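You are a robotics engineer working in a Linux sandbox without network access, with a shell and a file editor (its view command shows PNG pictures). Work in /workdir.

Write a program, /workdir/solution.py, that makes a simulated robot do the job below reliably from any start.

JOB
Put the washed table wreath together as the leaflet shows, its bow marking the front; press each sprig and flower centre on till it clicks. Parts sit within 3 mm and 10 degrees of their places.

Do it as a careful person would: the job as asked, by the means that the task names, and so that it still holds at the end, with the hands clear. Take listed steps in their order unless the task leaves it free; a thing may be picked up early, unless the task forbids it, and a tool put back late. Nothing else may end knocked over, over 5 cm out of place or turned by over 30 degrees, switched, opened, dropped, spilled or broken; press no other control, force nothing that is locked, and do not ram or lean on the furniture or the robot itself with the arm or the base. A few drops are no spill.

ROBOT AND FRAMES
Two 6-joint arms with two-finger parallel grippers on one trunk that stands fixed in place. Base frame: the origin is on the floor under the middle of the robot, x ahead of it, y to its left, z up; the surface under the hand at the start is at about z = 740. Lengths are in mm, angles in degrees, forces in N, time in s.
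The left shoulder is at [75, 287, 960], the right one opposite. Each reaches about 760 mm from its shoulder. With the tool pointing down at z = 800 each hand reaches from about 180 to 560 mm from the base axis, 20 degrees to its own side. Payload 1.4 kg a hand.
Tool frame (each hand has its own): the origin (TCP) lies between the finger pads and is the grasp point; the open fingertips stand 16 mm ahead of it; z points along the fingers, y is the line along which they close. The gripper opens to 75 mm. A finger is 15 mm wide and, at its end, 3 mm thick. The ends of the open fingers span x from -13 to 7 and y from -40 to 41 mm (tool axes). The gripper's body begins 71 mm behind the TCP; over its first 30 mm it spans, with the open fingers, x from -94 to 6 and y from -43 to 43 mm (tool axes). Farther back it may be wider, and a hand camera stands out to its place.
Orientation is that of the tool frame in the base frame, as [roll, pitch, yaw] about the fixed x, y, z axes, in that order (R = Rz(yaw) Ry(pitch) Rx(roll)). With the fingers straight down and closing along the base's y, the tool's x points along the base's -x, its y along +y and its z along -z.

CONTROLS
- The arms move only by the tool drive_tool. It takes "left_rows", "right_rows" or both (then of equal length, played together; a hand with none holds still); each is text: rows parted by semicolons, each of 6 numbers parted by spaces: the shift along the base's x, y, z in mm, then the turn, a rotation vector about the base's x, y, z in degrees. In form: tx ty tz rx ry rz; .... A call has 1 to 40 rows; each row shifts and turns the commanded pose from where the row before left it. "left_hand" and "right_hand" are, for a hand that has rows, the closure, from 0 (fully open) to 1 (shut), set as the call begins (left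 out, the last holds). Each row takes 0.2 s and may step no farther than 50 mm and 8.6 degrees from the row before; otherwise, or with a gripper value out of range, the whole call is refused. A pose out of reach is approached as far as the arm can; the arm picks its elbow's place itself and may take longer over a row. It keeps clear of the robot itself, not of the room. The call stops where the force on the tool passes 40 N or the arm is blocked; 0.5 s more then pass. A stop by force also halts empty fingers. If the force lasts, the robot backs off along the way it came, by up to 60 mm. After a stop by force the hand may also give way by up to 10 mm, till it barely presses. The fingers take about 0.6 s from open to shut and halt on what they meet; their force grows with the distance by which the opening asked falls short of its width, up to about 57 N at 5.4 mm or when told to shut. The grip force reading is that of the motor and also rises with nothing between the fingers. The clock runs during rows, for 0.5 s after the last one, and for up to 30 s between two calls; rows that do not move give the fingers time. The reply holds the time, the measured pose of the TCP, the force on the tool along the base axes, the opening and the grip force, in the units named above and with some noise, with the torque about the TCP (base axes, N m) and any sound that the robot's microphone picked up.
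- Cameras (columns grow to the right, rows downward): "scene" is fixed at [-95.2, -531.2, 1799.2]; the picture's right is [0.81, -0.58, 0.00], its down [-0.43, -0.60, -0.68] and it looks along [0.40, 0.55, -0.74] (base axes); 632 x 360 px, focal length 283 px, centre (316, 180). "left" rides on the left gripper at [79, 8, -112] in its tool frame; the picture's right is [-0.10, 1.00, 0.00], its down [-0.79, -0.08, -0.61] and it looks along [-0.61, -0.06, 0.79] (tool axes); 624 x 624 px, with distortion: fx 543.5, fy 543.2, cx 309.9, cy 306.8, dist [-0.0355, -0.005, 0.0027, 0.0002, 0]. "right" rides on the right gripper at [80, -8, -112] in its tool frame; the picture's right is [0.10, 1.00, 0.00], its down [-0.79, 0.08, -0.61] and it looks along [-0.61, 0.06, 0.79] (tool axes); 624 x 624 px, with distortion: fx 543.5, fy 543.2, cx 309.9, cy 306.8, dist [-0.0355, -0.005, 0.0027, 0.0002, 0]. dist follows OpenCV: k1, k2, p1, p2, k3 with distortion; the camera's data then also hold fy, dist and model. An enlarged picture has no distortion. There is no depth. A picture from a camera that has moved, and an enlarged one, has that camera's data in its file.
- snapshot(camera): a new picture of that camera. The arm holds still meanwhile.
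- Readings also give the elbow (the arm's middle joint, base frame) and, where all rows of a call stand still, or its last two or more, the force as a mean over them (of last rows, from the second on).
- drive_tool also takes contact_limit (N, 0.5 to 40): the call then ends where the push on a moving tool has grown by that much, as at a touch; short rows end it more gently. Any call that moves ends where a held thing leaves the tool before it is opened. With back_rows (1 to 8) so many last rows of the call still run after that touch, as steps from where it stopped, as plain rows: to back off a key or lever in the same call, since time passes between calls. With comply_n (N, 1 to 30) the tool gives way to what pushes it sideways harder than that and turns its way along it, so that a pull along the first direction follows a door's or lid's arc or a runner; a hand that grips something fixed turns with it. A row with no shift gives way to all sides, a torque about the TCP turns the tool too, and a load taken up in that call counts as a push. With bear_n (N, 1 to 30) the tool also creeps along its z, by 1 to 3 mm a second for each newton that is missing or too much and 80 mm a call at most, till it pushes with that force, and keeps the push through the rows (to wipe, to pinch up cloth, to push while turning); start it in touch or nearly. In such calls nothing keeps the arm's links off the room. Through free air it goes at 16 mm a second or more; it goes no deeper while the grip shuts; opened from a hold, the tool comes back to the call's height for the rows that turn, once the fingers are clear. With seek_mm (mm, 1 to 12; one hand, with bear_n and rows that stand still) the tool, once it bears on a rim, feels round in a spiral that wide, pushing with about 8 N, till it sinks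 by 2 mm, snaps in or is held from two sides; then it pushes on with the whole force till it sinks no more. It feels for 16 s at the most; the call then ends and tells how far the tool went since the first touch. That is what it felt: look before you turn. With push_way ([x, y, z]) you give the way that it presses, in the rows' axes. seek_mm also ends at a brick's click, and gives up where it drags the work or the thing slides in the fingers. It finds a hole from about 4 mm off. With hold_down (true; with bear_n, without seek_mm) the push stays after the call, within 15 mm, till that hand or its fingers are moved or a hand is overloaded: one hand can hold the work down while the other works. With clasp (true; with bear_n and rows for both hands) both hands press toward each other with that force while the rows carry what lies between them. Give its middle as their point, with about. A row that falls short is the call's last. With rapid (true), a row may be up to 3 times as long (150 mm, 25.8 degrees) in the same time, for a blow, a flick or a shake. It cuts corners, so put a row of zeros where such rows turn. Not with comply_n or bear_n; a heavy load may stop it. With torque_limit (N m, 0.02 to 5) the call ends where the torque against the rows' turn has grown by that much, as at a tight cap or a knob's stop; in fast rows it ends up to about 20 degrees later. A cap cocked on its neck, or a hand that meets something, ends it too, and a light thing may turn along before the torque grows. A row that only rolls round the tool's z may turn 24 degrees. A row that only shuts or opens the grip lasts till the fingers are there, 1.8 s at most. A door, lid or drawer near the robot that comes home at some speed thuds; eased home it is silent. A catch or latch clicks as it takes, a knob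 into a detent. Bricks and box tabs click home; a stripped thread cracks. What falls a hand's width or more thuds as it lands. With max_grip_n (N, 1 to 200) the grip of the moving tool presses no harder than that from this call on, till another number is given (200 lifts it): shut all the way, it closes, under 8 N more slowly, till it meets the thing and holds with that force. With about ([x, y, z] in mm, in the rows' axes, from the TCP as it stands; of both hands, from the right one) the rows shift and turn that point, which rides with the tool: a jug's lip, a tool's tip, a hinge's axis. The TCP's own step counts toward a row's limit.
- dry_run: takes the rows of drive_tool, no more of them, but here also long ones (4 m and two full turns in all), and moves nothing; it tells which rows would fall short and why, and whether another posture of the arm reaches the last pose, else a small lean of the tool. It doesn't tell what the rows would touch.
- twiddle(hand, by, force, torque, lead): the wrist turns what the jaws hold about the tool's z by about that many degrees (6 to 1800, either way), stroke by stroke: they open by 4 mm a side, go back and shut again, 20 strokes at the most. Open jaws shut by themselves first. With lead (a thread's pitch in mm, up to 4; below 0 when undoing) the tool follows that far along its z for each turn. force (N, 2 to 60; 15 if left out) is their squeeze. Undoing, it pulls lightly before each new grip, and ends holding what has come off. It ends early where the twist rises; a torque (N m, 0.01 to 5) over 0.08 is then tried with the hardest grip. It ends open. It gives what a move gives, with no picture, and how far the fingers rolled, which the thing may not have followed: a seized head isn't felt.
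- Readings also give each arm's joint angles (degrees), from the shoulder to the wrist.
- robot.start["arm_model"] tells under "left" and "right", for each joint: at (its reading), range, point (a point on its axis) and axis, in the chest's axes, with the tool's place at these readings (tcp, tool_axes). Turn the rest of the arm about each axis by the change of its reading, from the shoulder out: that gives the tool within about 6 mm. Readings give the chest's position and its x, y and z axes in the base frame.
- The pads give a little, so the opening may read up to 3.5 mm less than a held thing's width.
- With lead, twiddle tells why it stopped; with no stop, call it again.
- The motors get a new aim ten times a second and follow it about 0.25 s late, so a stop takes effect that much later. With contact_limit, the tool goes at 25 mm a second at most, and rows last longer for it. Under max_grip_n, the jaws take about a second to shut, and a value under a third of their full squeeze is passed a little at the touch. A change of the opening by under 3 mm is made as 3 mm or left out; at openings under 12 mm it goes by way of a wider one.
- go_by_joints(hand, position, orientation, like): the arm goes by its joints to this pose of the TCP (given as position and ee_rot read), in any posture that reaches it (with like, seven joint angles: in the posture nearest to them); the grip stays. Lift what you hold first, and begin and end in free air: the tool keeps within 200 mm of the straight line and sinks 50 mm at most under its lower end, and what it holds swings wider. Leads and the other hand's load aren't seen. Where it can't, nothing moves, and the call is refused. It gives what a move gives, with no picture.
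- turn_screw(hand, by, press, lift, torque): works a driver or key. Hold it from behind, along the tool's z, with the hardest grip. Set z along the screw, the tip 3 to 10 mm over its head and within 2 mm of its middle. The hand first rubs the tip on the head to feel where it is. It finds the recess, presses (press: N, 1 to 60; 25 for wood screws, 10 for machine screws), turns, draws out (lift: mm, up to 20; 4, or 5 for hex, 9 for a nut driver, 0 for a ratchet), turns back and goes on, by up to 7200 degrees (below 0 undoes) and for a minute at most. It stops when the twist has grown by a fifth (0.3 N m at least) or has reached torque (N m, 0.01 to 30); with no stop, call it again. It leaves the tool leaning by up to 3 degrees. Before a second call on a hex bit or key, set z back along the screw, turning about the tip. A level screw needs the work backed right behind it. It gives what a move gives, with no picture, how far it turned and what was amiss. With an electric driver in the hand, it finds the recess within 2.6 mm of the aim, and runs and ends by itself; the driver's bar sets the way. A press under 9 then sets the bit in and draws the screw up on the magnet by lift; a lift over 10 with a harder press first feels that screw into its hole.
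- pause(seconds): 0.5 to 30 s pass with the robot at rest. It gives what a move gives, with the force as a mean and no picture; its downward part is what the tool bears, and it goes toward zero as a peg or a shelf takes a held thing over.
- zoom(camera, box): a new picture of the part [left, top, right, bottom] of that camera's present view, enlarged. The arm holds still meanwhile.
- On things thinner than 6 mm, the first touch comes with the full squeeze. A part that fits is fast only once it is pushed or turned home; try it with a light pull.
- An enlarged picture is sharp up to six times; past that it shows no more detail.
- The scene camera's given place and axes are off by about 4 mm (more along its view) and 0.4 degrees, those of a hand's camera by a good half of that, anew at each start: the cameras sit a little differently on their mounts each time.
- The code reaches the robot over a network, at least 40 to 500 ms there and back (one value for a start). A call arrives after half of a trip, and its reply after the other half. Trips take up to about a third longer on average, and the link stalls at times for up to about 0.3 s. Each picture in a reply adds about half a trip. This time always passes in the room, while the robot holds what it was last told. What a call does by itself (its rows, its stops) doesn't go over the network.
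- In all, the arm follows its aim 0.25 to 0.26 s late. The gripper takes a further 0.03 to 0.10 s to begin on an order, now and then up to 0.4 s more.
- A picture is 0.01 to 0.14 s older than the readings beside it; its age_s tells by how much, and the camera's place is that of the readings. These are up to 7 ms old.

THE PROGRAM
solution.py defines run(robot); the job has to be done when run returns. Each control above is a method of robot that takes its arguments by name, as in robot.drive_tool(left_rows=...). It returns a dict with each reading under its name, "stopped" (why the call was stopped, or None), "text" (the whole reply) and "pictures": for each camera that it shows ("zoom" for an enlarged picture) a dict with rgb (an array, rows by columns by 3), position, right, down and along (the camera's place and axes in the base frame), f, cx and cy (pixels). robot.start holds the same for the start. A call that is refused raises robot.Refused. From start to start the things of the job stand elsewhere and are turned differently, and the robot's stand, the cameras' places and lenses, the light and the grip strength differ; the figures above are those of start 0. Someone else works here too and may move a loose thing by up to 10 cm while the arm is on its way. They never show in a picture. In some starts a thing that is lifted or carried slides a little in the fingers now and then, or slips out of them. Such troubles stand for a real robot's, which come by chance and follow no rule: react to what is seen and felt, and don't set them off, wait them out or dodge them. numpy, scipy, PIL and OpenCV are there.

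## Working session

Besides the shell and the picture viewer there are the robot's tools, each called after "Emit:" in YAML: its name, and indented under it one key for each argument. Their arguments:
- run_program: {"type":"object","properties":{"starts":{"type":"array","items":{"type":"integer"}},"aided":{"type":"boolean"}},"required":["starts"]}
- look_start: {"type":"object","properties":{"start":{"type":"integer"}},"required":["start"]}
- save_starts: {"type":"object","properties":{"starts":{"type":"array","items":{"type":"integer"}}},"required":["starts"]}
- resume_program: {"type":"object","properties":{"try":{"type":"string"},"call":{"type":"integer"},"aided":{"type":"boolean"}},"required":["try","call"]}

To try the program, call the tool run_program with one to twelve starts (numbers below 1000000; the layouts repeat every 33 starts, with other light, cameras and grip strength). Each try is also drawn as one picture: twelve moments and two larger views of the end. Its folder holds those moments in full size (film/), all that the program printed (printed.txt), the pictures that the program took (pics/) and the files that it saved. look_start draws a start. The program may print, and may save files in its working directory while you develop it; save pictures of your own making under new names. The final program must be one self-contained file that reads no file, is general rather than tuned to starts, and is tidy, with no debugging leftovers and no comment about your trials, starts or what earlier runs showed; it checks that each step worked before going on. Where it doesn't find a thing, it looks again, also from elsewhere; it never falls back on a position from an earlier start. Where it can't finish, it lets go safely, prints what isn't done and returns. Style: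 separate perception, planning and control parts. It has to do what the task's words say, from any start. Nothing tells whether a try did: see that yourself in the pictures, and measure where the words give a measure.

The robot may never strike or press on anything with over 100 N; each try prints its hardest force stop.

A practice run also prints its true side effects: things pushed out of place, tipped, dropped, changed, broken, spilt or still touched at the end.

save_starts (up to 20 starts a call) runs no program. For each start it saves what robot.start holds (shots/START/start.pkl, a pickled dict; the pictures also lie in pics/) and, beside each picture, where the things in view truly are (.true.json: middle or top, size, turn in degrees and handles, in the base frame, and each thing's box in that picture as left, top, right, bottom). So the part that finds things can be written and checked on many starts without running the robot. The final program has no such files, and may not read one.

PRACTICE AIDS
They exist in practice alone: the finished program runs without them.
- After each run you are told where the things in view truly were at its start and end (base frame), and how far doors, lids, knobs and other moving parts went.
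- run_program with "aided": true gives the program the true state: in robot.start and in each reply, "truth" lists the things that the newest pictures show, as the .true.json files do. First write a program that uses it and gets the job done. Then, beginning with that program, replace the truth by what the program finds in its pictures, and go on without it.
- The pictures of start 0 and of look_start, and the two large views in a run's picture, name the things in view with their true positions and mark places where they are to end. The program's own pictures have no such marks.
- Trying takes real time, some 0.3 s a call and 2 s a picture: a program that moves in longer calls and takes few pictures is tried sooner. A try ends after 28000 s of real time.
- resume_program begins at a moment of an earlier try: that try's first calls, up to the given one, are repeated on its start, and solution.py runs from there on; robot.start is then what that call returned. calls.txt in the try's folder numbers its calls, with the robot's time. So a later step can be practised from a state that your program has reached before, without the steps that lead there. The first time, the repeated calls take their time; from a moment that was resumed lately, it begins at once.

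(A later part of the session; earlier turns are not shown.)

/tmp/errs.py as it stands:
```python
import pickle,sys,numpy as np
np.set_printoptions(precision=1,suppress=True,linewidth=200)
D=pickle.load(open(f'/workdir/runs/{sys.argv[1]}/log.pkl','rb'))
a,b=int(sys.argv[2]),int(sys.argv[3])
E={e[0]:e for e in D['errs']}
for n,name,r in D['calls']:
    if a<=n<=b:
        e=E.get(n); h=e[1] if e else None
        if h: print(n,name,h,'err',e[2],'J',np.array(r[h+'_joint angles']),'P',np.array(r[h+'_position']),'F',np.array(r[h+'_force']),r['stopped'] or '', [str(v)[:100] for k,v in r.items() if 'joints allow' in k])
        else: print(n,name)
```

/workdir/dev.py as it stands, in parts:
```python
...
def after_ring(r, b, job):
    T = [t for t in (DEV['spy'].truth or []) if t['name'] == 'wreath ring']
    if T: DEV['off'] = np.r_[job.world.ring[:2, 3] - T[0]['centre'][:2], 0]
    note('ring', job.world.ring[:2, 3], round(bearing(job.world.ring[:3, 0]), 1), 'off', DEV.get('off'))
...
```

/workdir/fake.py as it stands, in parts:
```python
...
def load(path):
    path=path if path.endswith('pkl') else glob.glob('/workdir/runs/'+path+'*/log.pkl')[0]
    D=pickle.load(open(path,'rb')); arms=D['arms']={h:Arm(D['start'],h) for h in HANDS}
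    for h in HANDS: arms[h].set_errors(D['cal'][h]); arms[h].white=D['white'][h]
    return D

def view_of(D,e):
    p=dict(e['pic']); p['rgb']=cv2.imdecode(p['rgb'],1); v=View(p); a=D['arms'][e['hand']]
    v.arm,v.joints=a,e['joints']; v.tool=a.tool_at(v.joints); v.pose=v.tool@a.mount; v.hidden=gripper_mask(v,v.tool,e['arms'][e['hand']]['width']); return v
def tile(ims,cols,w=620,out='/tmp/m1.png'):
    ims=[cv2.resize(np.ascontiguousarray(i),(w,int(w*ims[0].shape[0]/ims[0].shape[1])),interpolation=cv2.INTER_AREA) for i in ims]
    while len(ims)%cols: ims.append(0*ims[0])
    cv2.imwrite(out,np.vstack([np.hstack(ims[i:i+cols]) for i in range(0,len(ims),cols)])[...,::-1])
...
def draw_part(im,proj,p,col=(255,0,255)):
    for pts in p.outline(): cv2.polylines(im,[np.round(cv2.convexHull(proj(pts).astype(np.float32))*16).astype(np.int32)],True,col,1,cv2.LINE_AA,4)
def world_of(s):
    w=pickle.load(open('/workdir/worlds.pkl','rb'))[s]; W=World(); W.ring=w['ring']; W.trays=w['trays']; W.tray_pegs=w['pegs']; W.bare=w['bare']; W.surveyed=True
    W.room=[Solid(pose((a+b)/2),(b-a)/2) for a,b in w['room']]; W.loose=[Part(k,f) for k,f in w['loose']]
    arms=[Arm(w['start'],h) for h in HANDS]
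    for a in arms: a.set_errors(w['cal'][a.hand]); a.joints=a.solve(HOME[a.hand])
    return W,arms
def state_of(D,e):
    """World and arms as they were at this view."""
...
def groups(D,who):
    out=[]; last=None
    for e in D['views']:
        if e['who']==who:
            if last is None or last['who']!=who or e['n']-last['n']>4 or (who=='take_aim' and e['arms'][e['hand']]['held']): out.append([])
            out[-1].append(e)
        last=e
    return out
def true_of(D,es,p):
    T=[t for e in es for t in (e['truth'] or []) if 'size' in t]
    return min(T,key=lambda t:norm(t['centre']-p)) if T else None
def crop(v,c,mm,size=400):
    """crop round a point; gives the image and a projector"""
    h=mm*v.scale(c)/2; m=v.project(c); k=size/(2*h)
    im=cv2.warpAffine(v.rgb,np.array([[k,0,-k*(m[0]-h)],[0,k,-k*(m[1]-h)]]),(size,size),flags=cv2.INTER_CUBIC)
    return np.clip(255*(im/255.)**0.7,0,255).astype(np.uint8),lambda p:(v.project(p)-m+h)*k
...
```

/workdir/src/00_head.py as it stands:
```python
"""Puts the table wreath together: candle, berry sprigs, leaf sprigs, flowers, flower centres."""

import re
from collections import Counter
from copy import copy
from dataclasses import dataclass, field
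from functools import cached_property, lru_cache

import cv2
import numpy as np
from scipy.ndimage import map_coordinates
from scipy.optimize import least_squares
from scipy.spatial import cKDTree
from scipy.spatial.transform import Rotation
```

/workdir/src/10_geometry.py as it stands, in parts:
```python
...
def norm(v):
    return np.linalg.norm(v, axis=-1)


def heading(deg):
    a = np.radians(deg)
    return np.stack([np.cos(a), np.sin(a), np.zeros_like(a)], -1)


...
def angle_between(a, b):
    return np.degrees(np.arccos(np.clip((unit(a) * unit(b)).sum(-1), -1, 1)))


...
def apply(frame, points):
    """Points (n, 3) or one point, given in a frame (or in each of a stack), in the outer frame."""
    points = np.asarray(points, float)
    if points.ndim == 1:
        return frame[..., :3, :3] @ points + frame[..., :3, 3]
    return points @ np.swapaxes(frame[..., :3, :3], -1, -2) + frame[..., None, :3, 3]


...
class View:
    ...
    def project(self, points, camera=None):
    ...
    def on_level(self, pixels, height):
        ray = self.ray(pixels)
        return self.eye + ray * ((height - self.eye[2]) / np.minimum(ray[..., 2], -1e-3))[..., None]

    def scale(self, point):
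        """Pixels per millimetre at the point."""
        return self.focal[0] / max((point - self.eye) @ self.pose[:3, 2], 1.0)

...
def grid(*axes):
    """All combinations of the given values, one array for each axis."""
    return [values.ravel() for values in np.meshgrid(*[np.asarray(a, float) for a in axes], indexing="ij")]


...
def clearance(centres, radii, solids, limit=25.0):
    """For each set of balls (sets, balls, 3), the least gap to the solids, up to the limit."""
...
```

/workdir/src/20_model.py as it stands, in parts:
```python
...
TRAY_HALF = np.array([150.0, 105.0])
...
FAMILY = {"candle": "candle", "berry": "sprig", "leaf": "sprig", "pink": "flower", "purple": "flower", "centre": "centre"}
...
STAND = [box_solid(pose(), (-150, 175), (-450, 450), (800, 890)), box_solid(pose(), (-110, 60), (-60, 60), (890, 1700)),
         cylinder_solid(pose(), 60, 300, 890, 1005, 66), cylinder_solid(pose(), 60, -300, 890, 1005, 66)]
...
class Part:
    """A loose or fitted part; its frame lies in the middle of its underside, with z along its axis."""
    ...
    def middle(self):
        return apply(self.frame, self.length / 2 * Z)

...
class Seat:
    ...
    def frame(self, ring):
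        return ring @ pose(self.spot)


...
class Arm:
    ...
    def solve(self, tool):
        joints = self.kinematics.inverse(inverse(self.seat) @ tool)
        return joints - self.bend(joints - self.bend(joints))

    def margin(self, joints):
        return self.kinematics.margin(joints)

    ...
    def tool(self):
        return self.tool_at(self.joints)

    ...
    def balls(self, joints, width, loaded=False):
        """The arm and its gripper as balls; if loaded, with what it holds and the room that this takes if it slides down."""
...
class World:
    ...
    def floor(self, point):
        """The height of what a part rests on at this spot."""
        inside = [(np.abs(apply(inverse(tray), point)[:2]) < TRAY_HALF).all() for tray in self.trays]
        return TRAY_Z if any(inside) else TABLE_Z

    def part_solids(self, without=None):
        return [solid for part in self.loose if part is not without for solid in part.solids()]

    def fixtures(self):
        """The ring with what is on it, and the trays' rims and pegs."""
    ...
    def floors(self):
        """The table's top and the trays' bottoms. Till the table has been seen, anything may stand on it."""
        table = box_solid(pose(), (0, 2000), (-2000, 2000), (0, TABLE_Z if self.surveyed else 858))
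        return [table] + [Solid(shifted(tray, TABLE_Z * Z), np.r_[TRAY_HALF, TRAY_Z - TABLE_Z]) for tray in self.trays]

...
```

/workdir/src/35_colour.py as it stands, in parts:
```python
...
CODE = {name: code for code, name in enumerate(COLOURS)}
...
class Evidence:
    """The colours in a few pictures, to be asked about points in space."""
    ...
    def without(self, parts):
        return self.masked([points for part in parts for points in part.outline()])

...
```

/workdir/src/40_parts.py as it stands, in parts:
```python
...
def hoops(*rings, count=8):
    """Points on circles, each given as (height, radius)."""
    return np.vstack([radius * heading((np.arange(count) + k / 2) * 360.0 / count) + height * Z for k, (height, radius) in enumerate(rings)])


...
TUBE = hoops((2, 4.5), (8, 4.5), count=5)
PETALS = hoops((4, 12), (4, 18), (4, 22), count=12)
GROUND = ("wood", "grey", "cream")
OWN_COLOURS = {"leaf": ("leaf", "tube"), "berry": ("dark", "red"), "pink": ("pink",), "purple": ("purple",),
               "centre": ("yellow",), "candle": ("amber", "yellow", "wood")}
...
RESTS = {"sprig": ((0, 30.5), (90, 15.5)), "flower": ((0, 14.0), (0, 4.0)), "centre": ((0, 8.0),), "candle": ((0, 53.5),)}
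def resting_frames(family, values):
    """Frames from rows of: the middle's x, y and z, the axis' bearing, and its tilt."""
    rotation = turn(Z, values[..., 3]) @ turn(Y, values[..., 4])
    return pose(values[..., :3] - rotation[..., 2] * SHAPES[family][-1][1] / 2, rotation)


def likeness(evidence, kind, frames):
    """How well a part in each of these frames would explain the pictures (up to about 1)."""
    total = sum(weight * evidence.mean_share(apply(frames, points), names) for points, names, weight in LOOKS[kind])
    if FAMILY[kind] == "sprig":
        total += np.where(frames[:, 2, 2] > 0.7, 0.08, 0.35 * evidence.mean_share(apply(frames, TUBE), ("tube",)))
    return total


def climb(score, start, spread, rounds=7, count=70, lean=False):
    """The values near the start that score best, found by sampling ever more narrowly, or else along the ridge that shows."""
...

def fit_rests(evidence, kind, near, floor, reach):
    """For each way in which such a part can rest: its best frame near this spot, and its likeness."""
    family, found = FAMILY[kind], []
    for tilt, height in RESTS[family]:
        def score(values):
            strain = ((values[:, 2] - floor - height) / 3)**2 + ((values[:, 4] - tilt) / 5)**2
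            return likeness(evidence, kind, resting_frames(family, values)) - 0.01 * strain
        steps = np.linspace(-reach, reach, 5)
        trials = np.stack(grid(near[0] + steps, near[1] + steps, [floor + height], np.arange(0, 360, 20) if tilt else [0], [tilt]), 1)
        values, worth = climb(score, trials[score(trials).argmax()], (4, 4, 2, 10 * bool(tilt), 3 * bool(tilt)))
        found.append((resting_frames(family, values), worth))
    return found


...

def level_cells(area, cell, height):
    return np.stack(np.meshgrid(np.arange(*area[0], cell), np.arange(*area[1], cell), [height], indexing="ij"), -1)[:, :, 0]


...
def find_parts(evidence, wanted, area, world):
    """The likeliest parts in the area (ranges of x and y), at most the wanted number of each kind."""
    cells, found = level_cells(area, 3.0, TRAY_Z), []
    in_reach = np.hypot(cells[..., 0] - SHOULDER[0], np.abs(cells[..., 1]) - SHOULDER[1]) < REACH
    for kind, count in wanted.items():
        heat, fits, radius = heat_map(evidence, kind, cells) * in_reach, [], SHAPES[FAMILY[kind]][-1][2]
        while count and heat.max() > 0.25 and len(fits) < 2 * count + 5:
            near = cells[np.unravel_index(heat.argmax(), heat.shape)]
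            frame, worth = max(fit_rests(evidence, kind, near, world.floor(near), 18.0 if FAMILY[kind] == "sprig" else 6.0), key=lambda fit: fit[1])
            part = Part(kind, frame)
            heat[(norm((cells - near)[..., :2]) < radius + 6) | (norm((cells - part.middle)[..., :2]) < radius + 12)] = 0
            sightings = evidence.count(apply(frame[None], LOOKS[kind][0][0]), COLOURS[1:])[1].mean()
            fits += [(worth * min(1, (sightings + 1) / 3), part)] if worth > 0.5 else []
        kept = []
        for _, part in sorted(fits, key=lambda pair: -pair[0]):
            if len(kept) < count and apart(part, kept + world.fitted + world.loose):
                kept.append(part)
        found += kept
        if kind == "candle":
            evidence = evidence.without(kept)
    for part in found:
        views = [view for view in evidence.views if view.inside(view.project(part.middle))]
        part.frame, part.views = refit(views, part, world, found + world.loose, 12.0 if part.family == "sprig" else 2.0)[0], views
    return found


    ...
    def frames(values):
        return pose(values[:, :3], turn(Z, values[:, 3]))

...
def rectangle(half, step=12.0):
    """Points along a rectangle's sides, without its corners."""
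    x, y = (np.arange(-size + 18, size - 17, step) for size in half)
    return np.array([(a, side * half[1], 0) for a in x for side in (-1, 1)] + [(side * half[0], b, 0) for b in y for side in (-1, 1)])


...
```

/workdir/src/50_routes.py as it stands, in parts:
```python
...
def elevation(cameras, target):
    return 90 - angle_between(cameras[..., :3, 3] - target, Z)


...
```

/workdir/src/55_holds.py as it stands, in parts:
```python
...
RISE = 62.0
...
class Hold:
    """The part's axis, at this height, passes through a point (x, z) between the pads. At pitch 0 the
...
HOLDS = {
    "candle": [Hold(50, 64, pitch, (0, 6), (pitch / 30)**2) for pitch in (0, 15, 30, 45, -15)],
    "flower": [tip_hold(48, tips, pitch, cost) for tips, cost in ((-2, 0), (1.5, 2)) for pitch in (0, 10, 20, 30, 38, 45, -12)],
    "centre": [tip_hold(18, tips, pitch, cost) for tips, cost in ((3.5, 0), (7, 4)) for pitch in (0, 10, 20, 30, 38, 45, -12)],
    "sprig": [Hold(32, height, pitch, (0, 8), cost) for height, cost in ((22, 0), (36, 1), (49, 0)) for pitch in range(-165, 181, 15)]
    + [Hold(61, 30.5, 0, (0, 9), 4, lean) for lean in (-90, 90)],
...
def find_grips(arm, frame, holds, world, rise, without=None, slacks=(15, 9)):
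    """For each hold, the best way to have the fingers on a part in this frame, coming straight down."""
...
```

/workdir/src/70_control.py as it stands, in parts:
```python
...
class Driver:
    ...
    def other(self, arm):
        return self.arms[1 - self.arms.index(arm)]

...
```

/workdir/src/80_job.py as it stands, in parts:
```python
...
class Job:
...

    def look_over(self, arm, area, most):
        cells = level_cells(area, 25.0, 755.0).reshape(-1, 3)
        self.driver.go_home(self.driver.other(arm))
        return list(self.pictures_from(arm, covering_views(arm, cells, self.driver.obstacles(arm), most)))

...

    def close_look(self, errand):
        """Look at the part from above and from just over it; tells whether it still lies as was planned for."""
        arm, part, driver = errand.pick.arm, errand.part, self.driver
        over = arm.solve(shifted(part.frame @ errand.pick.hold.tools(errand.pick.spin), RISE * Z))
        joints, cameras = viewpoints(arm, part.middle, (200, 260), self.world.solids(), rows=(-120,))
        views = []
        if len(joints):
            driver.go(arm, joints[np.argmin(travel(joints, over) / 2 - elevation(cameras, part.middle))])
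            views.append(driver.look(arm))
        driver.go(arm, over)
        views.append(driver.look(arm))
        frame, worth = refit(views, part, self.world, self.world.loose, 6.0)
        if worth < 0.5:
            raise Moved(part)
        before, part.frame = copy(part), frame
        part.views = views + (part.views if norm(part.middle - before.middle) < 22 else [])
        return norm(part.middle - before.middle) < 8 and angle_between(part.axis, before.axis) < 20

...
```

```bash
cd /workdir && cat > /tmp/t4.py <<'E'
exec(open('/workdir/fake.py').read())
for s in list(pickle.load(open('/workdir/worlds.pkl','rb')))[:12]:
    W,arms=world_of(s); out=[]
    for p in W.loose:
        r=np.hypot(p.middle[0]-75,abs(p.middle[1])-287)
        g=sorted([x for a in arms for x in find_grips(a,p.frame,HOLDS[p.family],W,RISE,p)],key=lambda g:g.cost)
        if r>540 or not g or g[0].cost>6:
            rad=angle_between(p.axis,(p.middle-[75,287*np.sign(p.middle[1]),0])*[1,1,0])
            out.append(f"\n    {p.kind} {p.middle} r{r:.0f} ax{rad:.0f} {'up' if p.upright else 'ly'} n{len(g)} "+' '.join(f"{x.arm.hand[0]}h{x.hold.height:.0f}p{x.hold.pitch}L{x.hold.lean:.0f}s{x.spin:.0f}c{x.cost:.0f}" for x in g[:3]))
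    print(s,W.ring[:2,3],[ (t[:2,3].round().tolist()) for t in W.trays],*out)
E
python3 /tmp/t4.py
```

```text
33 [415.9  19.7] [[445.0, 336.0], [451.0, -295.0]] 
    berry [653.7 284.1 755.7] r579 ax93 ly n9 lh30p0L-90s120c4 lh22p90L0s15c5 lh49p-90L0s195c5
34 [411.3 -47.1] [[446.0, 334.0], [444.0, -315.0]] 
    leaf [684.3 296.9 755.6] r609 ax137 ly n4 lh49p-45L0s180c1 lh36p-45L0s180c8 lh22p-45L0s180c12 
    centre [ 598.  -446.1  749.1] r547 ax90 up n10 rh5p20L0s330c1 rh5p30L0s330c2 rh6p38L0s330c2
35 [511.8  44.8] [[492.0, 375.0], [496.0, -265.0]] 
    berry [704.9 360.5 756.7] r634 ax160 ly n0  
    centre [ 656.4 -273.5  748.7] r582 ax90 up n6 rh5p30L0s0c6 rh9p30L0s0c7 rh6p38L0s0c10
36 [478.9 169. ] [[504.0, 480.0], [503.0, -163.0]] 
    berry [713.4 450.  755.6] r659 ax173 ly n1 lh36p-45L0s180c26 
    leaf [631.5 430.  759.6] r575 ax56 ly n1 lh30p0L90s225c15 
    leaf [578.6 512.  760. ] r552 ax82 ly n20 lh22p90L0s345c1 lh22p-90L0s165c2 lh36p-90L0s165c3 
    pink [ 613.3 -205.2  757.9] r545 ax90 up n10 rh-0p20L0s15c1 rh-0p30L0s15c1 rh0p38L0s15c2 
    purple [ 610.3 -115.3  758. ] r562 ax90 up n6 rh-0p30L0s15c1 rh0p38L0s15c2 rh0p45L0s15c3 
    centre [ 633.6 -304.1  747.5] r559 ax90 up n10 rh5p30L0s0c1 rh5p20L0s0c1 rh6p38L0s0c2
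37 [429.4 -34. ] [[439.0, 286.0], [439.0, -366.0]] 
    leaf [567.2 251.5 759. ] r493 ax101 ly n2 lh22p90L0s15c9 lh30p0L-90s105c14
38 [497.5  82.1] [[494.0, 386.0], [485.0, -247.0]] 
    berry [601.8 429.4 775.4] r546 ax90 up n15 lh22p30L0s15c0 lh49p30L0s15c0 lh49p45L0s30c0 
    leaf [665.4 353.9 756.8] r594 ax87 ly n1 lh30p0L-90s120c4 
    centre [ 664.3 -276.2  747.9] r589 ax90 up n4 rh6p38L0s0c2 rh6p45L0s345c3 rh9p38L0s0c6 
    centre [ 661.1 -343.9  748.1] r589 ax90 up n6 rh6p38L0s0c2 rh6p45L0s0c3 rh5p30L0s0c5
39 [417.6  94.3] [[384.0, 392.0], [363.0, -250.0]]
40 [388.7  -9.3] [[394.0, 332.0], [389.0, -305.0]] 
    centre [ 329.6 -400.3  751.6] r279 ax90 up n10 rh8p-12L0s90c14 rh9p20L0s285c14 rh8p10L0s270c14
41 [467.6  60. ] [[533.0, 386.0], [534.0, -265.0]] 
    berry [643.  450.6 760.1] r591 ax173 ly n3 lh22p-60L0s180c7 lh49p-60L0s180c14 lh36p-60L0s180c24 
    berry [618.  306.6 759.9] r543 ax117 ly n16 lh49p-60L0s180c1 lh49p-90L0s165c2 lh49p-45L0s180c2 
    leaf [711.3 346.9 756.6] r639 ax9 ly n3 lh22p135L0s0c1 lh36p135L0s0c1 lh49p135L0s345c10 
    pink [ 643.9 -310.3  757.9] r569 ax90 up n6 rh-0p30L0s0c1 rh0p38L0s0c2 rh0p45L0s0c3 
    purple [ 643.3 -220.2  757.9] r572 ax90 up n6 rh-0p30L0s0c1 rh0p38L0s15c2 rh0p45L0s15c3 
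    centre [ 699.7 -246.9  748.6] r626 ax90 up n4 rh6p38L0s0c5 rh6p45L0s0c7 rh9p45L0s0c7
42 [402.4 -49.6] [[447.0, 285.0], [449.0, -359.0]] 
    berry [483.6 204.2 760.1] r417 ax151 ly n13 lh36p-75L0s195c8 lh30p0L-90s105c9 lh22p-45L0s180c10 
    berry [668.3 307.3 754.7] r594 ax170 ly n4 lh36p-60L0s180c2 lh22p-45L0s180c2 lh22p-60L0s180c3 
    leaf [426.4 218.4 759.5] r358 ax152 ly n17 lh49p-90L0s195c7 lh36p-60L0s180c7 lh30p0L-90s120c7 
    leaf [573.6 254.5 758.7] r500 ax158 ly n7 lh49p-60L0s180c12 lh49p-75L0s180c13 lh36p-75L0s180c15 
    centre [ 619.9 -433.7  748.6] r564 ax90 up n6 rh5p30L0s345c1 rh6p38L0s345c2 rh6p45L0s0c3
43 [507.3 120.4] [[490.0, 439.0], [506.0, -188.0]] 
    berry [703.4 429.1 756.4] r644 ax128 ly n1 lh49p-45L0s195c9 
    leaf [362.  401.4 759.3] r309 ax103 ly n8 lh30p0L-90s135c8 lh22p-75L0s165c11 lh49p90L0s345c15 
    pink [ 614.7 -235.7  758.7] r542 ax90 up n10 rh-0p20L0s0c1 rh-0p30L0s0c1 rh0p38L0s0c2 
    purple [ 617.2 -146.2  759. ] r560 ax90 up n6 rh-0p30L0s15c1 rh0p38L0s15c2 rh0p45L0s15c3 
    centre [ 614.2 -323.6  748.9] r540 ax90 up n10 rh5p20L0s0c1 rh5p30L0s0c1 rh6p38L0s0c2
```

```bash
cd /workdir && python3 /tmp/errs.py 019_start33 239 247 | cut -c1-200; python3 /tmp/errs.py 019_start36 391 395| cut -c1-200;python3 /tmp/errs.py 019_start36 535 538| cut -c1-200; python3 /tmp/errs.py 019_start43 255 260| cut -c1-200;  python3 /tmp/errs.py 019_start41 272 277| cut -c1-200; grep -n -B2 'pick.*False w' runs/019_start{33,36}/notes.txt | cut -c1-170
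```

```text
239 snapshot
240 drive_tool left err [-0.2  0.9 -2.6  1.5 -0.  -0.3] J [  1.6  72.    0.   27.7  64.1 107.2  91.4] P [652.5 290.1 824. ] F [0.4 0.9 0.4]  ['[0.0, -20.0]']
241 drive_tool left err [-0.1 -0.7  2.  -1.2 -0.1 -0. ] J [  1.6  73.2   0.   23.9  66.3 107.2  91.1] P [654.3 290.9 830.2] F [-9.5  0.7 -0.4]  ['[0.0, -20.0]']
242 snapshot
243 drive_tool left err [ 0.1 -0.2 -0.6  0.5  0.1 -0. ] J [  6.4  61.5   0.   39.2  63.6  96.6 -83.5] P [626.  299.7 872.3] F [ 8.  -1.4  0.1]  ['[30.0, -10.0]']
244 snapshot
245 drive_tool left err [ 0.1  0.7 -0.8  0.4 -0.2  0.2] J [  0.3  71.4   0.   27.5  63.8  76.1 -88.7] P [653.6 299.4 830.1] F [-9.  -0.5  0.2]  ['[20.0, 0.0]']
246 snapshot
247 drive_tool
391 drive_tool left err [-0.  -0.5  1.5 -1.2 -0.3  0.1] J [-37.3  73.3   0.   35.1  72.   61.2  94.4] P [550.3 525.  816.6] F [-7.9 -7.6  0.6]  ['[10.0, -20.0]']
392 snapshot
393 drive_tool left err [-0.1 -0.7  0.9 -0.8  0.2 -0.1] J [-28.6  68.4   0.   36.   66.2  87.8  74.4] P [561.9 518.3 817.5] F [-4.3 -2.  -0.4]  ['[10.0, -40.0]']
394 snapshot
395 drive_tool left err [-0.2  0.1 -0.5  0.5 -0.5 -0.5] J [-36.8  52.5   0.   62.7  56.5  63.7 112.2] P [544.8 524.4 870.4] F [ 2.7  2.  -0.6]  ['[60.0, 0.0]']
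535 drive_tool left err [-0.1  0.1  0.6 -0.3  0.1 -0.3] J [ 28.4  70.3   0.   43.8  48.2  64.1 100. ] P [522.2 -77.2 811.7] F [-6.7  4.6  1.1]  ['[20.0, -10.0]']
536 snapshot
537 drive_tool left err [-0.2 -0.6 -0.2  0.6 -0.5 -0.1] J [40.3 70.6  0.  35.4 40.5 87.7 -8.2] P [530.5 -99.6 812.8] F [ 4.2 -3.1 -0.8]  ['[110.0, -130.0]']
538 snapshot
255 drive_tool
256 drive_tool left err [ 0.2 -0.2 -0.1 -0.2  0.2  0. ] J [-20.7  55.2   0.   60.5  37.1  69.6  84.5] P [635.9 411.4 865.8] F [-1.3 -0.5  2.1]  ['[210.0, -30.0]']
257 snapshot
258 drive_tool left err [ 0.1 -0.3  1.1 -0.8  0.4 -0.1] J [ -4.4  71.2   0.   36.3  35.4 120.4  54. ] P [696.8 402.7 824.8] F [-7.6  0.   0.9]  ['[10.0, -60.0]']
259 snapshot
272 drive_tool
273 drive_tool left err [-0.   1.  -1.6  1.  -0.1  0.1] J [  -0.9   74.8    0.    30.1   62.8  118.4 -106.5] P [640.  425.6 831.5] F [-4.5 -0.4  0.9]  ['[10.0, 0.0]']
274 snapshot
275 drive_tool left err [-0.  -0.2 -1.   0.9  0.1  0.1] J [-15.4  67.1   0.   39.   39.2  85.9  -3.9] P [655.9 455.  830.5] F [ 8.1  1.5 -0.7]  ['[110.0, -120.0]']
276 snapshot
277 drive_tool left err [ 0.1 -0.1 -0.1 -0.7  0.6  0.2] J [ -5.   63.7   0.   48.7  48.8 105.  -93.5] P [631.1 436.  828.6] F [ 0.2  0.8 -2.4]  ['[20.0, -30.0]']
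runs/019_start33/notes.txt-28-   look True [3.1 2.7 0.2] est-true [ 2.9 -0.5  1. ] tilt 90
runs/019_start33/notes.txt-29-      ! call 187 ['pick_up', 'line'] {'stopped in row 6 (left hand)': "the force on the tool changed by as much as was asked; the commanded 
runs/019_start33/notes.txt:30:   pick 190 False w 74.4 False
--
runs/019_start33/notes.txt-40-ERRAND 237 t514 berry [655.9 286.5 756. ] ly l h22p-75 c14 o41 ['h49p15'] r c3 
runs/019_start33/notes.txt-41-   look True [ 0.3 -0.3  0.2] est-true [ 3.2 -0.8  1.3] tilt 90
runs/019_start33/notes.txt:42:   pick 242 False w 74.9 False
runs/019_start33/notes.txt-43-ERRAND 242 t528 berry [656.1 286.2 756.3] ly l h22p105 c10 o47 ['h49p30'] r c3 
runs/019_start33/notes.txt-44-   look True [ 0.7 -5.6 -1.9] est-true [ 3.9 -6.4 -0.6] tilt 90
runs/019_start33/notes.txt:45:   pick 246 False w 74.9 False
--
runs/019_start36/notes.txt-37-   look True [5.1 2.7 0.9] est-true [6.9 3.  0.6] tilt 90
runs/019_start36/notes.txt-38-      ! call 241 ['pick_up', 'line'] {'stopped in row 8 (left hand)': "the force on the tool changed by as much as was asked; the commanded 
runs/019_start36/notes.txt:39:   pick 244 False w 75.1 False
--
runs/019_start36/notes.txt-69-ERRAND 390 t912 leaf [578.7 512.3 759.8] ly l h49p90 c5 o47 ['h22p-150', 'h49p30'] l c3 
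runs/019_start36/notes.txt-70-   look True [3.4 6.7 0.9] est-true [5.  8.1 1.6] tilt 90
runs/019_start36/notes.txt:71:   pick 394 False w 74.5 False
--
runs/019_start36/notes.txt-101-ERRAND 533 t1245 pink [ 533.  -116.9  758. ] up l h0p38 c3 o63 [] l c5 
runs/019_start36/notes.txt-102-   look True [ 4.5 -3.8  2.8] est-true [ 1.4 -4.7  2.8] tilt 0
runs/019_start36/notes.txt:103:   pick 538 False w 75.1 False
```

```bash
cd /workdir && cat > /tmp/t5.py <<'E'
exec(open('/workdir/fake.py').read())
import matplotlib
E
python3 -c "import matplotlib" 2>&1; cat > /tmp/t5.py <<'E'
exec(open('/workdir/fake.py').read())
ims=[]
for s in (35,36,43,41,38,34):
    W,arms=world_of(s)
    im=np.full((620,620,3),255,np.uint8); pr=lambda p:np.stack([(700-p[...,1]),(880-p[...,0])],-1)*0.9
    for so in W.room:
        if so.high[0]-so.low[0]<50: cv2.rectangle(im,tuple(pr(so.low).astype(int).tolist()),tuple(pr(so.high).astype(int).tolist()),(int(min(255,so.high[2]-740)),120,120),-1)
    for t in W.trays: cv2.polylines(im,[pr(apply(t,np.array([[1,1,0],[1,-1,0],[-1,-1,0],[-1,1,0]])*np.r_[TRAY_HALF,0])).astype(np.int32)],True,(0,0,0))
    for p in W.loose: draw_part(im,pr,p,(255,0,0) if p.kind=='berry' else (0,150,0))
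    cv2.circle(im,tuple(pr(W.ring[:3,3]).astype(int).tolist()),109,(0,0,255)); cv2.putText(im,str(s),(5,20),0,0.7,(0,0,0))
    ims.append(im)
    p=max([p for p in W.loose if p.family=='sprig'],key=lambda p:np.hypot(p.middle[0]-75,abs(p.middle[1])-287)); a=arms[0]
    holds=[Hold(32,h,pitch,(0,8)) for h in (22,36,49) for pitch in range(-180,180,5)]; sp=np.arange(0,360,5.)
    tools=p.frame@np.concatenate([h.tools(sp) for h in holds]); J=a.solve(tools); ok=np.flatnonzero((a.margin(J)>3)&(tools[:,2,2]<-0.2))
    b=a.balls(J[ok],44); G=np.array([clearance(*b,so,12.) for so in (W.floors(),W.fixtures(),W.part_solids(p),STAND+W.room)]).T
    fine=(G>[0.3,-1,-6,2]); print(s,p.middle,len(ok),fine.sum(0),fine.all(1).sum(), 'best margin',a.margin(J[ok][fine.all(1)]).max(initial=0))
tile(ims,3,410)
E
python3 /tmp/t5.py
```

```text
Traceback (most recent call last):
  File "<string>", line 1, in <module>
    import matplotlib
ModuleNotFoundError: No module named 'matplotlib'
35 [704.9 360.5 756.7] 578 [ 58 269 117 578] 21 best margin 38.014917306575924
36 [713.4 450.  755.6] 438 [ 29 169 175 438] 14 best margin 21.20103198001528
43 [703.4 429.1 756.4] 822 [ 10 210 279 814] 10 best margin 26.67850785519869
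41 [711.3 346.9 756.6] 568 [ 55 228 290 568] 43 best margin 46.259181337638225
38 [665.4 353.9 756.8] 1411 [   6    0  581 1381] 0 best margin 0.0
34 [684.3 296.9 755.6] 780 [ 41 384 270 751] 37 best margin 45.75669419199777
```

View /tmp/m1.png

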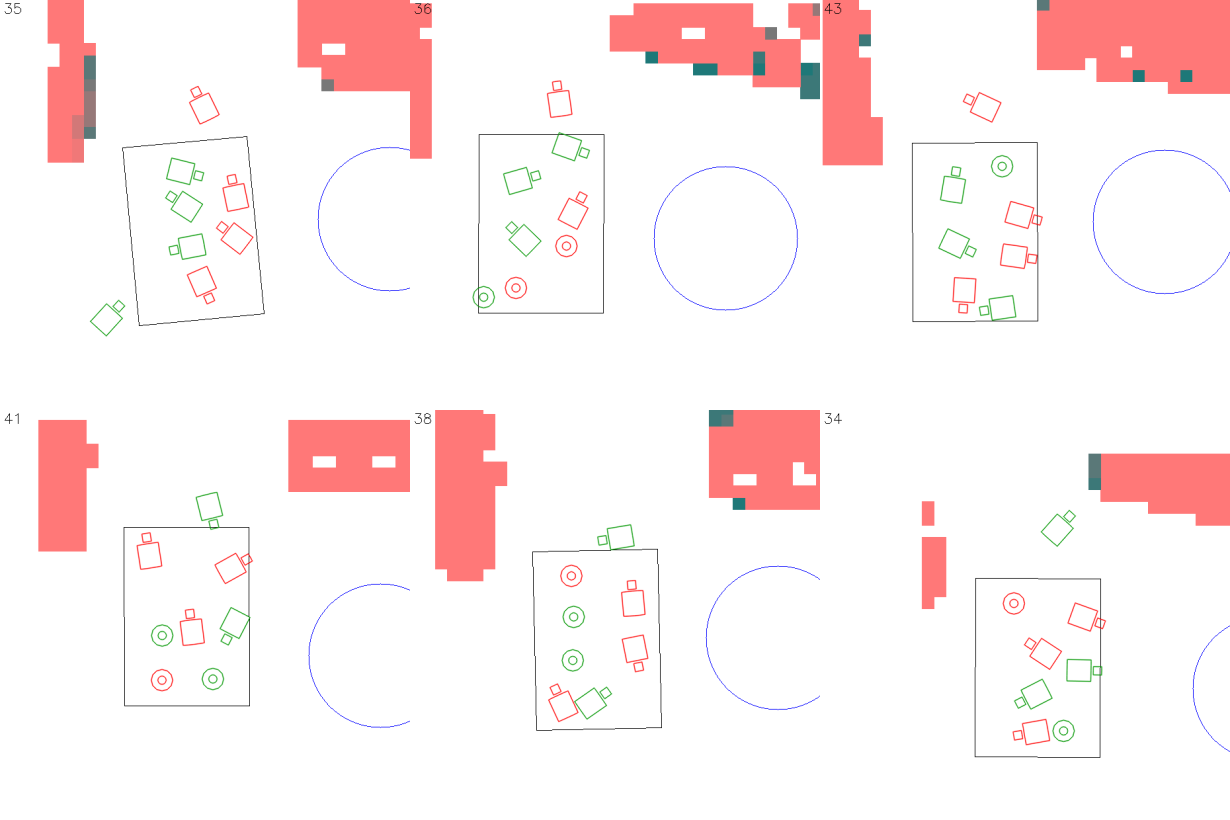

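```bash
cd /workdir && cat > /tmp/t6.py <<'E'
import sys;sys.path.insert(0,'/workdir')
from fake import *
ims=[]
for run,ns in (('019_start41',(330,334,415,454)),('019_start42',(326,330,334,338))):
    D=load(run)
    for g in groups(D,'close_look'):
        for n in ns:
            if n<g[0]['n']<=n+3:
                g=g[:2]; W,_=state_of(D,g[0]); vs=[view_of(D,e) for e in g]
                c=vs[-1].on_level(np.array([312,330.]),765); p=min([p for p in W.loose if p.kind=='leaf'],key=lambda p:norm(p.middle-vs[-1].tool[:3,3]+62*Z))
                near=[o for o in W.loose if o is not p and norm(o.middle-p.middle)<100]
                fits=fit_rests(Evidence(vs).without(near),p.kind,p.middle,744,6.)
                print(run,n,p.middle,[round(f[1],2) for f in fits],[round(float(elevation(v.pose,p.middle))) for v in vs],angle_between(vs[0].eye-p.middle,vs[-1].eye-p.middle).round())
                for v in vs:
                    im,pr=crop(v,p.middle,150,310)
                    draw_part(im,pr,Part(p.kind,fits[0][0]),(255,0,255)); draw_part(im,pr,Part(p.kind,fits[1][0]),(0,200,255)); cv2.putText(im,f"{run[-2:]}:{n}",(4,14),0,0.5,(255,0,0)); ims.append(im)
tile(ims,4,310)
E
python3 /tmp/t6.py
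```

```text
019_start41 330 [500.2 427.5 774.9] [0.8, 0.87] [85, 59] 33.0
019_start41 415 [505.2 427.5 759.4] [0.8, 0.77] [85, 58] 35.0
019_start41 454 [432.8 342.2 759.9] [0.79, 0.75] [82, 68] 17.0
019_start42 326 [338.  246.3 774.9] [0.55, 0.3] [82, 48] 46.0
```

View /tmp/m1.png

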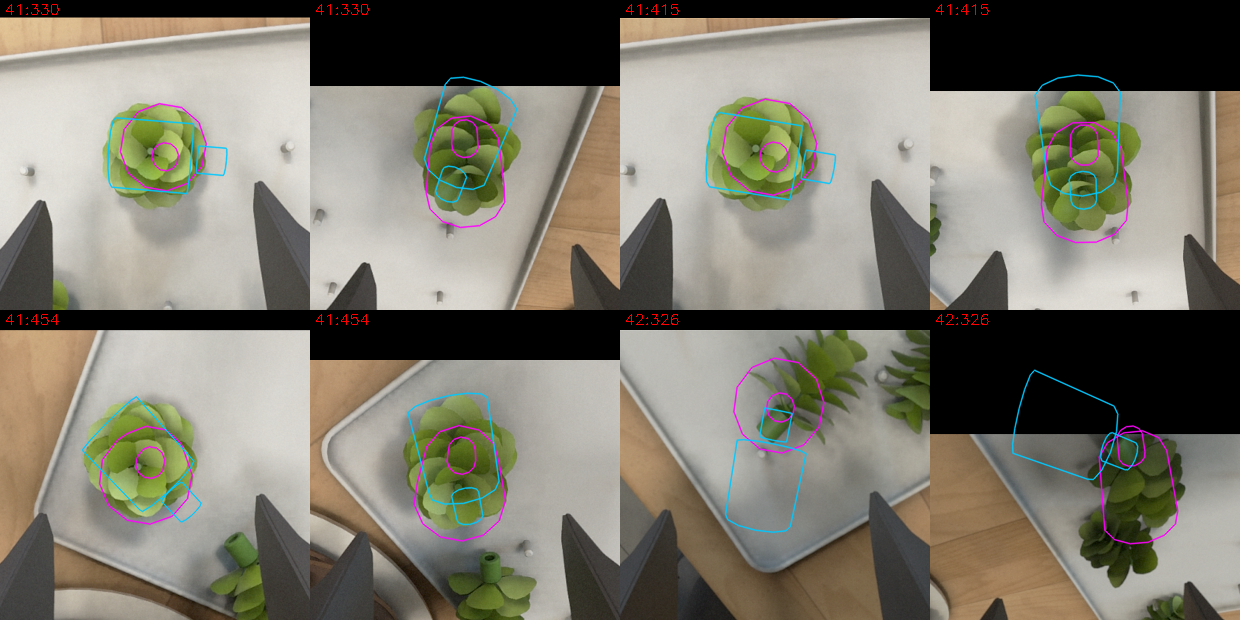

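```bash
cd /workdir && cp -r src old/src_019 && python3 - <<'E'
import re
p='src/40_parts.py'; s=open(p).read()
old=s[s.index('def fit_rests('):s.index('def level_cells(')]
new='''class Silhouettes:
    """How well a sprig's outline takes in the patches of its colours, and nothing else."""

    SIDES = heading(np.arange(0.0, 360, 15))[:, :2].T

    def __init__(self, evidence, kind):
        self.layers = []
        for view, labels in zip(evidence.views, evidence.labels):
            foliage, tube = (np.isin(labels, [CODE[name] for name in names]) for names in (OWN_COLOURS[kind], ("tube",)))
            ground = (labels != CODE["unseen"]) & ~foliage & ~tube
            for body, worth in ((CROWNS[kind], 1.0 * (foliage & ~tube) + 0.2 * (foliage & tube) - 0.6 * ground), (STALK, 2.0 * tube - 1.2 * ground)):
                self.layers.append((view, body, np.cumsum(cv2.GaussianBlur(worth.astype(np.float32), (0, 0), 1.5), 1)))

    def __call__(self, frames):
        """For each frame, the sum of the pixels' worth within the outline, as a share of a sprig's area in a picture."""
        total = np.zeros(len(frames))
        for view, body, sums in self.layers:
            pixels = view.project(apply(frames, body)).astype(np.float32)
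            corners = np.take_along_axis(pixels, (pixels @ self.SIDES).argmax(1)[..., None], 1)
            edges = (np.roll(corners, -1, 1) - corners) / 4
            for share in (0.5, 1.5, 2.5, 3.5):
                at = corners + share * edges
                rise = edges[..., 1] * ((at[..., 1] > 0) & (at[..., 1] < len(sums) - 1))
                total += (cv2.remap(sums, at, None, cv2.INTER_LINEAR, borderMode=cv2.BORDER_REPLICATE) * rise).sum(1) / view.scale(frames[0, :3, 3])**2
        return total / (800.0 * max(len(self.layers), 1))


def fit_rests(match, family, near, floor, reach):
    """For each way in which such a part can rest: the frame near this spot that matches best, and how well."""
    found = []
    for tilt, height in RESTS[family]:
        def score(values):
            strain = ((values[:, 2] - floor - height) / 3)**2 + ((values[:, 4] - tilt) / 5)**2
            return match(resting_frames(family, values)) - 0.01 * strain
        steps = np.linspace(-reach, reach, 5)
        trials = np.stack(grid(near[0] + steps, near[1] + steps, [floor + height], np.arange(0, 360, 20) if tilt else [0], [tilt]), 1)
        values, worth = climb(score, trials[score(trials).argmax()], (4, 4, 2, 10 * bool(tilt), 3 * bool(tilt)))
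        found.append((resting_frames(family, values), worth))
    return found


def refit(views, part, world, others, reach):
    """The part's frame as the pictures have it, and its likeness; its neighbours are left out of them.
    How it rests is judged by its earlier pictures too."""
    near = [other for other in others + world.fitted if other is not part and norm(other.middle - part.middle) < 120]
    present, earlier = (Evidence(pictures).without(near) for pictures in (views, part.views))
    match, recall = (Silhouettes(evidence, part.kind) if part.family == "sprig" else partial(likeness, evidence, part.kind) for evidence in (present, earlier))
    fits = fit_rests(match, part.family, part.middle, world.floor(part.middle), reach)
    frame, _ = max(fits, key=lambda fit: fit[1] + 0.7 * recall(fit[0][None])[0])
    return frame, likeness(present, part.kind, frame[None])[0]


'''
s=s.replace(old,new)
s=s.replace('''frame, worth = max(fit_rests(evidence, kind, near, world.floor(near), 18.0 if FAMILY[kind] == "sprig" else 6.0), key=lambda fit: fit[1])''',
'''rests = fit_rests(partial(likeness, evidence, kind), FAMILY[kind], near, world.floor(near), 18.0 if FAMILY[kind] == "sprig" else 6.0)
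            frame, worth = max(rests, key=lambda fit: fit[1])''')
s=s.replace('''PETALS = hoops''','''STALK = hoops((1.5, 6.5), (14, 6.5), count=12)
CROWNS = {"leaf": hoops((15, 9), (20, 21.5), (37, 18), (59, 10), count=16), "berry": hoops((15, 9), (20, 21.5), (37, 18), (59, 10), count=16)}
PETALS = hoops''')
open(p,'w').write(s)
p='src/00_head.py'; s=open(p).read(); s=s.replace('cached_property, lru_cache','cached_property, lru_cache, partial'); open(p,'w').write(s)
E
cat > /tmp/cl.py <<'E'
import sys;sys.path.insert(0,'/workdir')
from fake import *
mode=sys.argv[1]; rows=[]; ims=[]
for f in sorted(glob.glob('/workdir/runs/019*/log.pkl')):
    D=load(f); V=[e for e in D['views'] if e['who']=='close_look']
    for a,b in zip(V,V[1:]):
        if b['n']-a['n'] not in (2,3) or a['hand']!=b['hand'] or not b['truth']: continue
        if a.get('used'): continue
        b['used']=1
        W,_=state_of(D,a); vs=[view_of(D,e) for e in (a,b)]
        W.trays=world_of(int(f.split('start')[1][:2]))[0].trays
        p=min(W.loose,key=lambda p:norm(p.middle-vs[-1].tool[:3,3]+62*Z))
        if p.family!='sprig': continue
        near=[o for o in W.loose if o is not p and norm(o.middle-p.middle)<120]; ev=Evidence(vs).without(near)
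        m=Silhouettes(ev,p.kind) if mode=='new' else partial(likeness,ev,p.kind)
        t0=time.time(); fits=fit_rests(m,'sprig',p.middle,W.floor(p.middle),12. if mode=='new' else 6.); dt=time.time()-t0
        k=int(fits[1][1]>fits[0][1]); q=Part(p.kind,fits[k][0]); t=true_of(D,[a,b],q.middle)
        R=[x for e in D['views'] for x in e['truth'] or [] if x['name']=='wreath ring'][0]; off=np.r_[[e for e in D['views'] if e['who']=='look_over' or e['who']=='survey'][0]['ring'][:2,3]-R['centre'][:2],0]
        d=q.middle-t['centre']-off; ok=k==(t['tilt']>45)
        rows.append((p.kind=='leaf',k,ok,abs(fits[0][1]-fits[1][1]),*d,likeness(ev,p.kind,q.frame[None])[0]))
        if not ok or norm(d[:2])>6.5 or abs(fits[0][1]-fits[1][1])<0.06 or rows[-1][-1]<0.55:
            print(f[-10:-8],a['n'],p.kind,'ly' if k else 'up',ok,[round(x[1],2) for x in fits],d,t['tilt'],round(rows[-1][-1],2))
            if len(ims)<16:
              for v in vs:
                im,pr=crop(v,q.middle,150,310); draw_part(im,pr,q); cv2.putText(im,f"{f[-10:-8]}:{a['n']}",(4,14),0,0.5,(255,0,0)); ims.append(im)
R=np.array(rows,float); np.set_printoptions(precision=2)
for leaf in (0,1):
    for k in (0,1):
        r=R[(R[:,0]==leaf)&(R[:,1]==k)&(R[:,2]==1)&(norm(R[:,4:6])<15)]; print('leaf' if leaf else 'berry','ly' if k else 'up',len(r),'margin',np.percentile(r[:,3],[0,50]),'d',r[:,4:7].mean(0),r[:,4:7].std(0),'like',np.percentile(r[:,7],[0,50]))
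print('wrong',(R[:,2]==0).sum(),dt)
if ims: tile(ims,4,310)
E
python3 /tmp/cl.py old | tail -5; python3 /tmp/cl.py new
```

```text
berry up 5 margin [0.15 0.18] d [0.82 1.15 0.9 ] [1.68 1.03 0.71] like [0.93 0.94]
berry ly 34 margin [0.12 0.26] d [0.6  0.49 0.48] [2.67 2.57 0.82] like [0.51 0.83]
leaf up 7 margin [0.   0.04] d [4.98 0.69 1.08] [1.51 2.91 0.59] like [0.79 0.8 ]
leaf ly 19 margin [0.08 0.26] d [ 1.76  1.78 -0.01] [2.46 2.74 1.  ] like [0.68 0.89]
wrong 13 0.03042912483215332
33 183 berry ly True [-0.19, 0.04] [2.3 1.7 1.1] 90 0.54
33 244 berry ly True [0.72, 0.76] [ 4.5 -2.9  1.1] 90 0.98
33 341 leaf up False [1.09, 1.09] [-74.7  26.6  20.7] 90 0.8
33 345 leaf up False [1.09, 1.05] [-75.5  26.2  20.7] 90 0.79
33 349 leaf up False [1.05, 0.97] [-72.   27.2  17.8] 90 0.8
33 353 leaf up False [1.12, 1.05] [-77.4  26.3  20.9] 90 0.79
33 357 leaf up False [0.83, 0.51] [-71.7  27.7  18.4] 90 0.79
35 92 berry ly True [0.54, 0.57] [0.8 0.9 1.2] 90 0.89
35 237 berry ly True [0.09, 0.35] [0.8 3.2 2.1] 90 0.52
35 332 leaf ly True [-0.86, -0.64] [-61.7 -59.2  -2.1] 90 0.0
35 393 leaf ly True [0.66, 0.67] [-0.3  0.3  2.1] 90 0.92
36 144 berry up True [0.9, 0.87] [1.  3.1 2.7] 0 0.88
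36 236 berry ly True [0.29, 0.53] [13.9  2.3  1.3] 90 0.64
36 304 leaf up True [1.08, 1.04] [3.  2.1 5.4] 0 0.79
36 392 leaf ly True [0.61, 0.68] [4.8 6.3 1.2] 90 0.91
36 396 leaf up False [0.62, 0.61] [ 3.4 -1.1 14.5] 90 0.63
36 481 leaf ly True [0.54, 0.56] [-0.3  4.4  0.6] 90 0.78
37 268 leaf ly False [1.09, 1.1] [  4.   -4.3 -11.6] 0 0.81
37 386 leaf ly False [0.53, 0.63] [ 48.  155.5 -36.3] 0 0.93
40 130 berry ly True [0.49, 0.49] [1.8 1.  2.1] 90 0.88
40 295 leaf up True [1.12, 1.11] [-2.2  1.5  3.8] 0 0.79
41 332 leaf ly False [1.11, 1.13] [  2.2  -1.1 -12.8] 0 0.83
41 336 leaf ly False [1.08, 1.12] [  1.1  -1.7 -12.3] 0 0.85
41 340 leaf up False [0.84, 0.77] [3.3 1.1 9.6] 93 0.68
41 417 leaf up True [1.14, 1.08] [-4.1  1.   5.6] 0 0.79
41 421 leaf up True [0.98, 0.93] [-0.3 -0.8  3.5] 0 0.8
41 456 leaf up True [1.11, 1.1] [-2.2  0.4  6.4] 0 0.79
42 291 leaf up True [1.09, 1.07] [-0.9  1.9  5.3] 0 0.79
42 328 leaf up False [0.63, 0.51] [-3.5 -1.3 16.7] 90 0.6
42 332 leaf ly True [0.71, 0.71] [1.3 0.9 2.4] 90 0.94
43 257 berry ly True [0.02, 0.18] [-1.4  3.9 -0.4] 90 0.44
berry up 5 margin [0.03 0.09] d [-0.4   0.43  3.67] [1.88 1.82 0.52] like [0.88 0.94]
berry ly 34 margin [0.01 0.24] d [1.3  0.79 0.78] [2.91 1.6  0.95] like [0.44 0.79]
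leaf up 10 margin [0.01 0.06] d [-0.51  0.84  4.47] [2.2  0.97 1.26] like [0.79 0.79]
leaf ly 18 margin [0.01 0.27] d [1.16 1.01 0.98] [1.69 2.25 0.87] like [0.74 0.86]
wrong 12 0.03503084182739258
```

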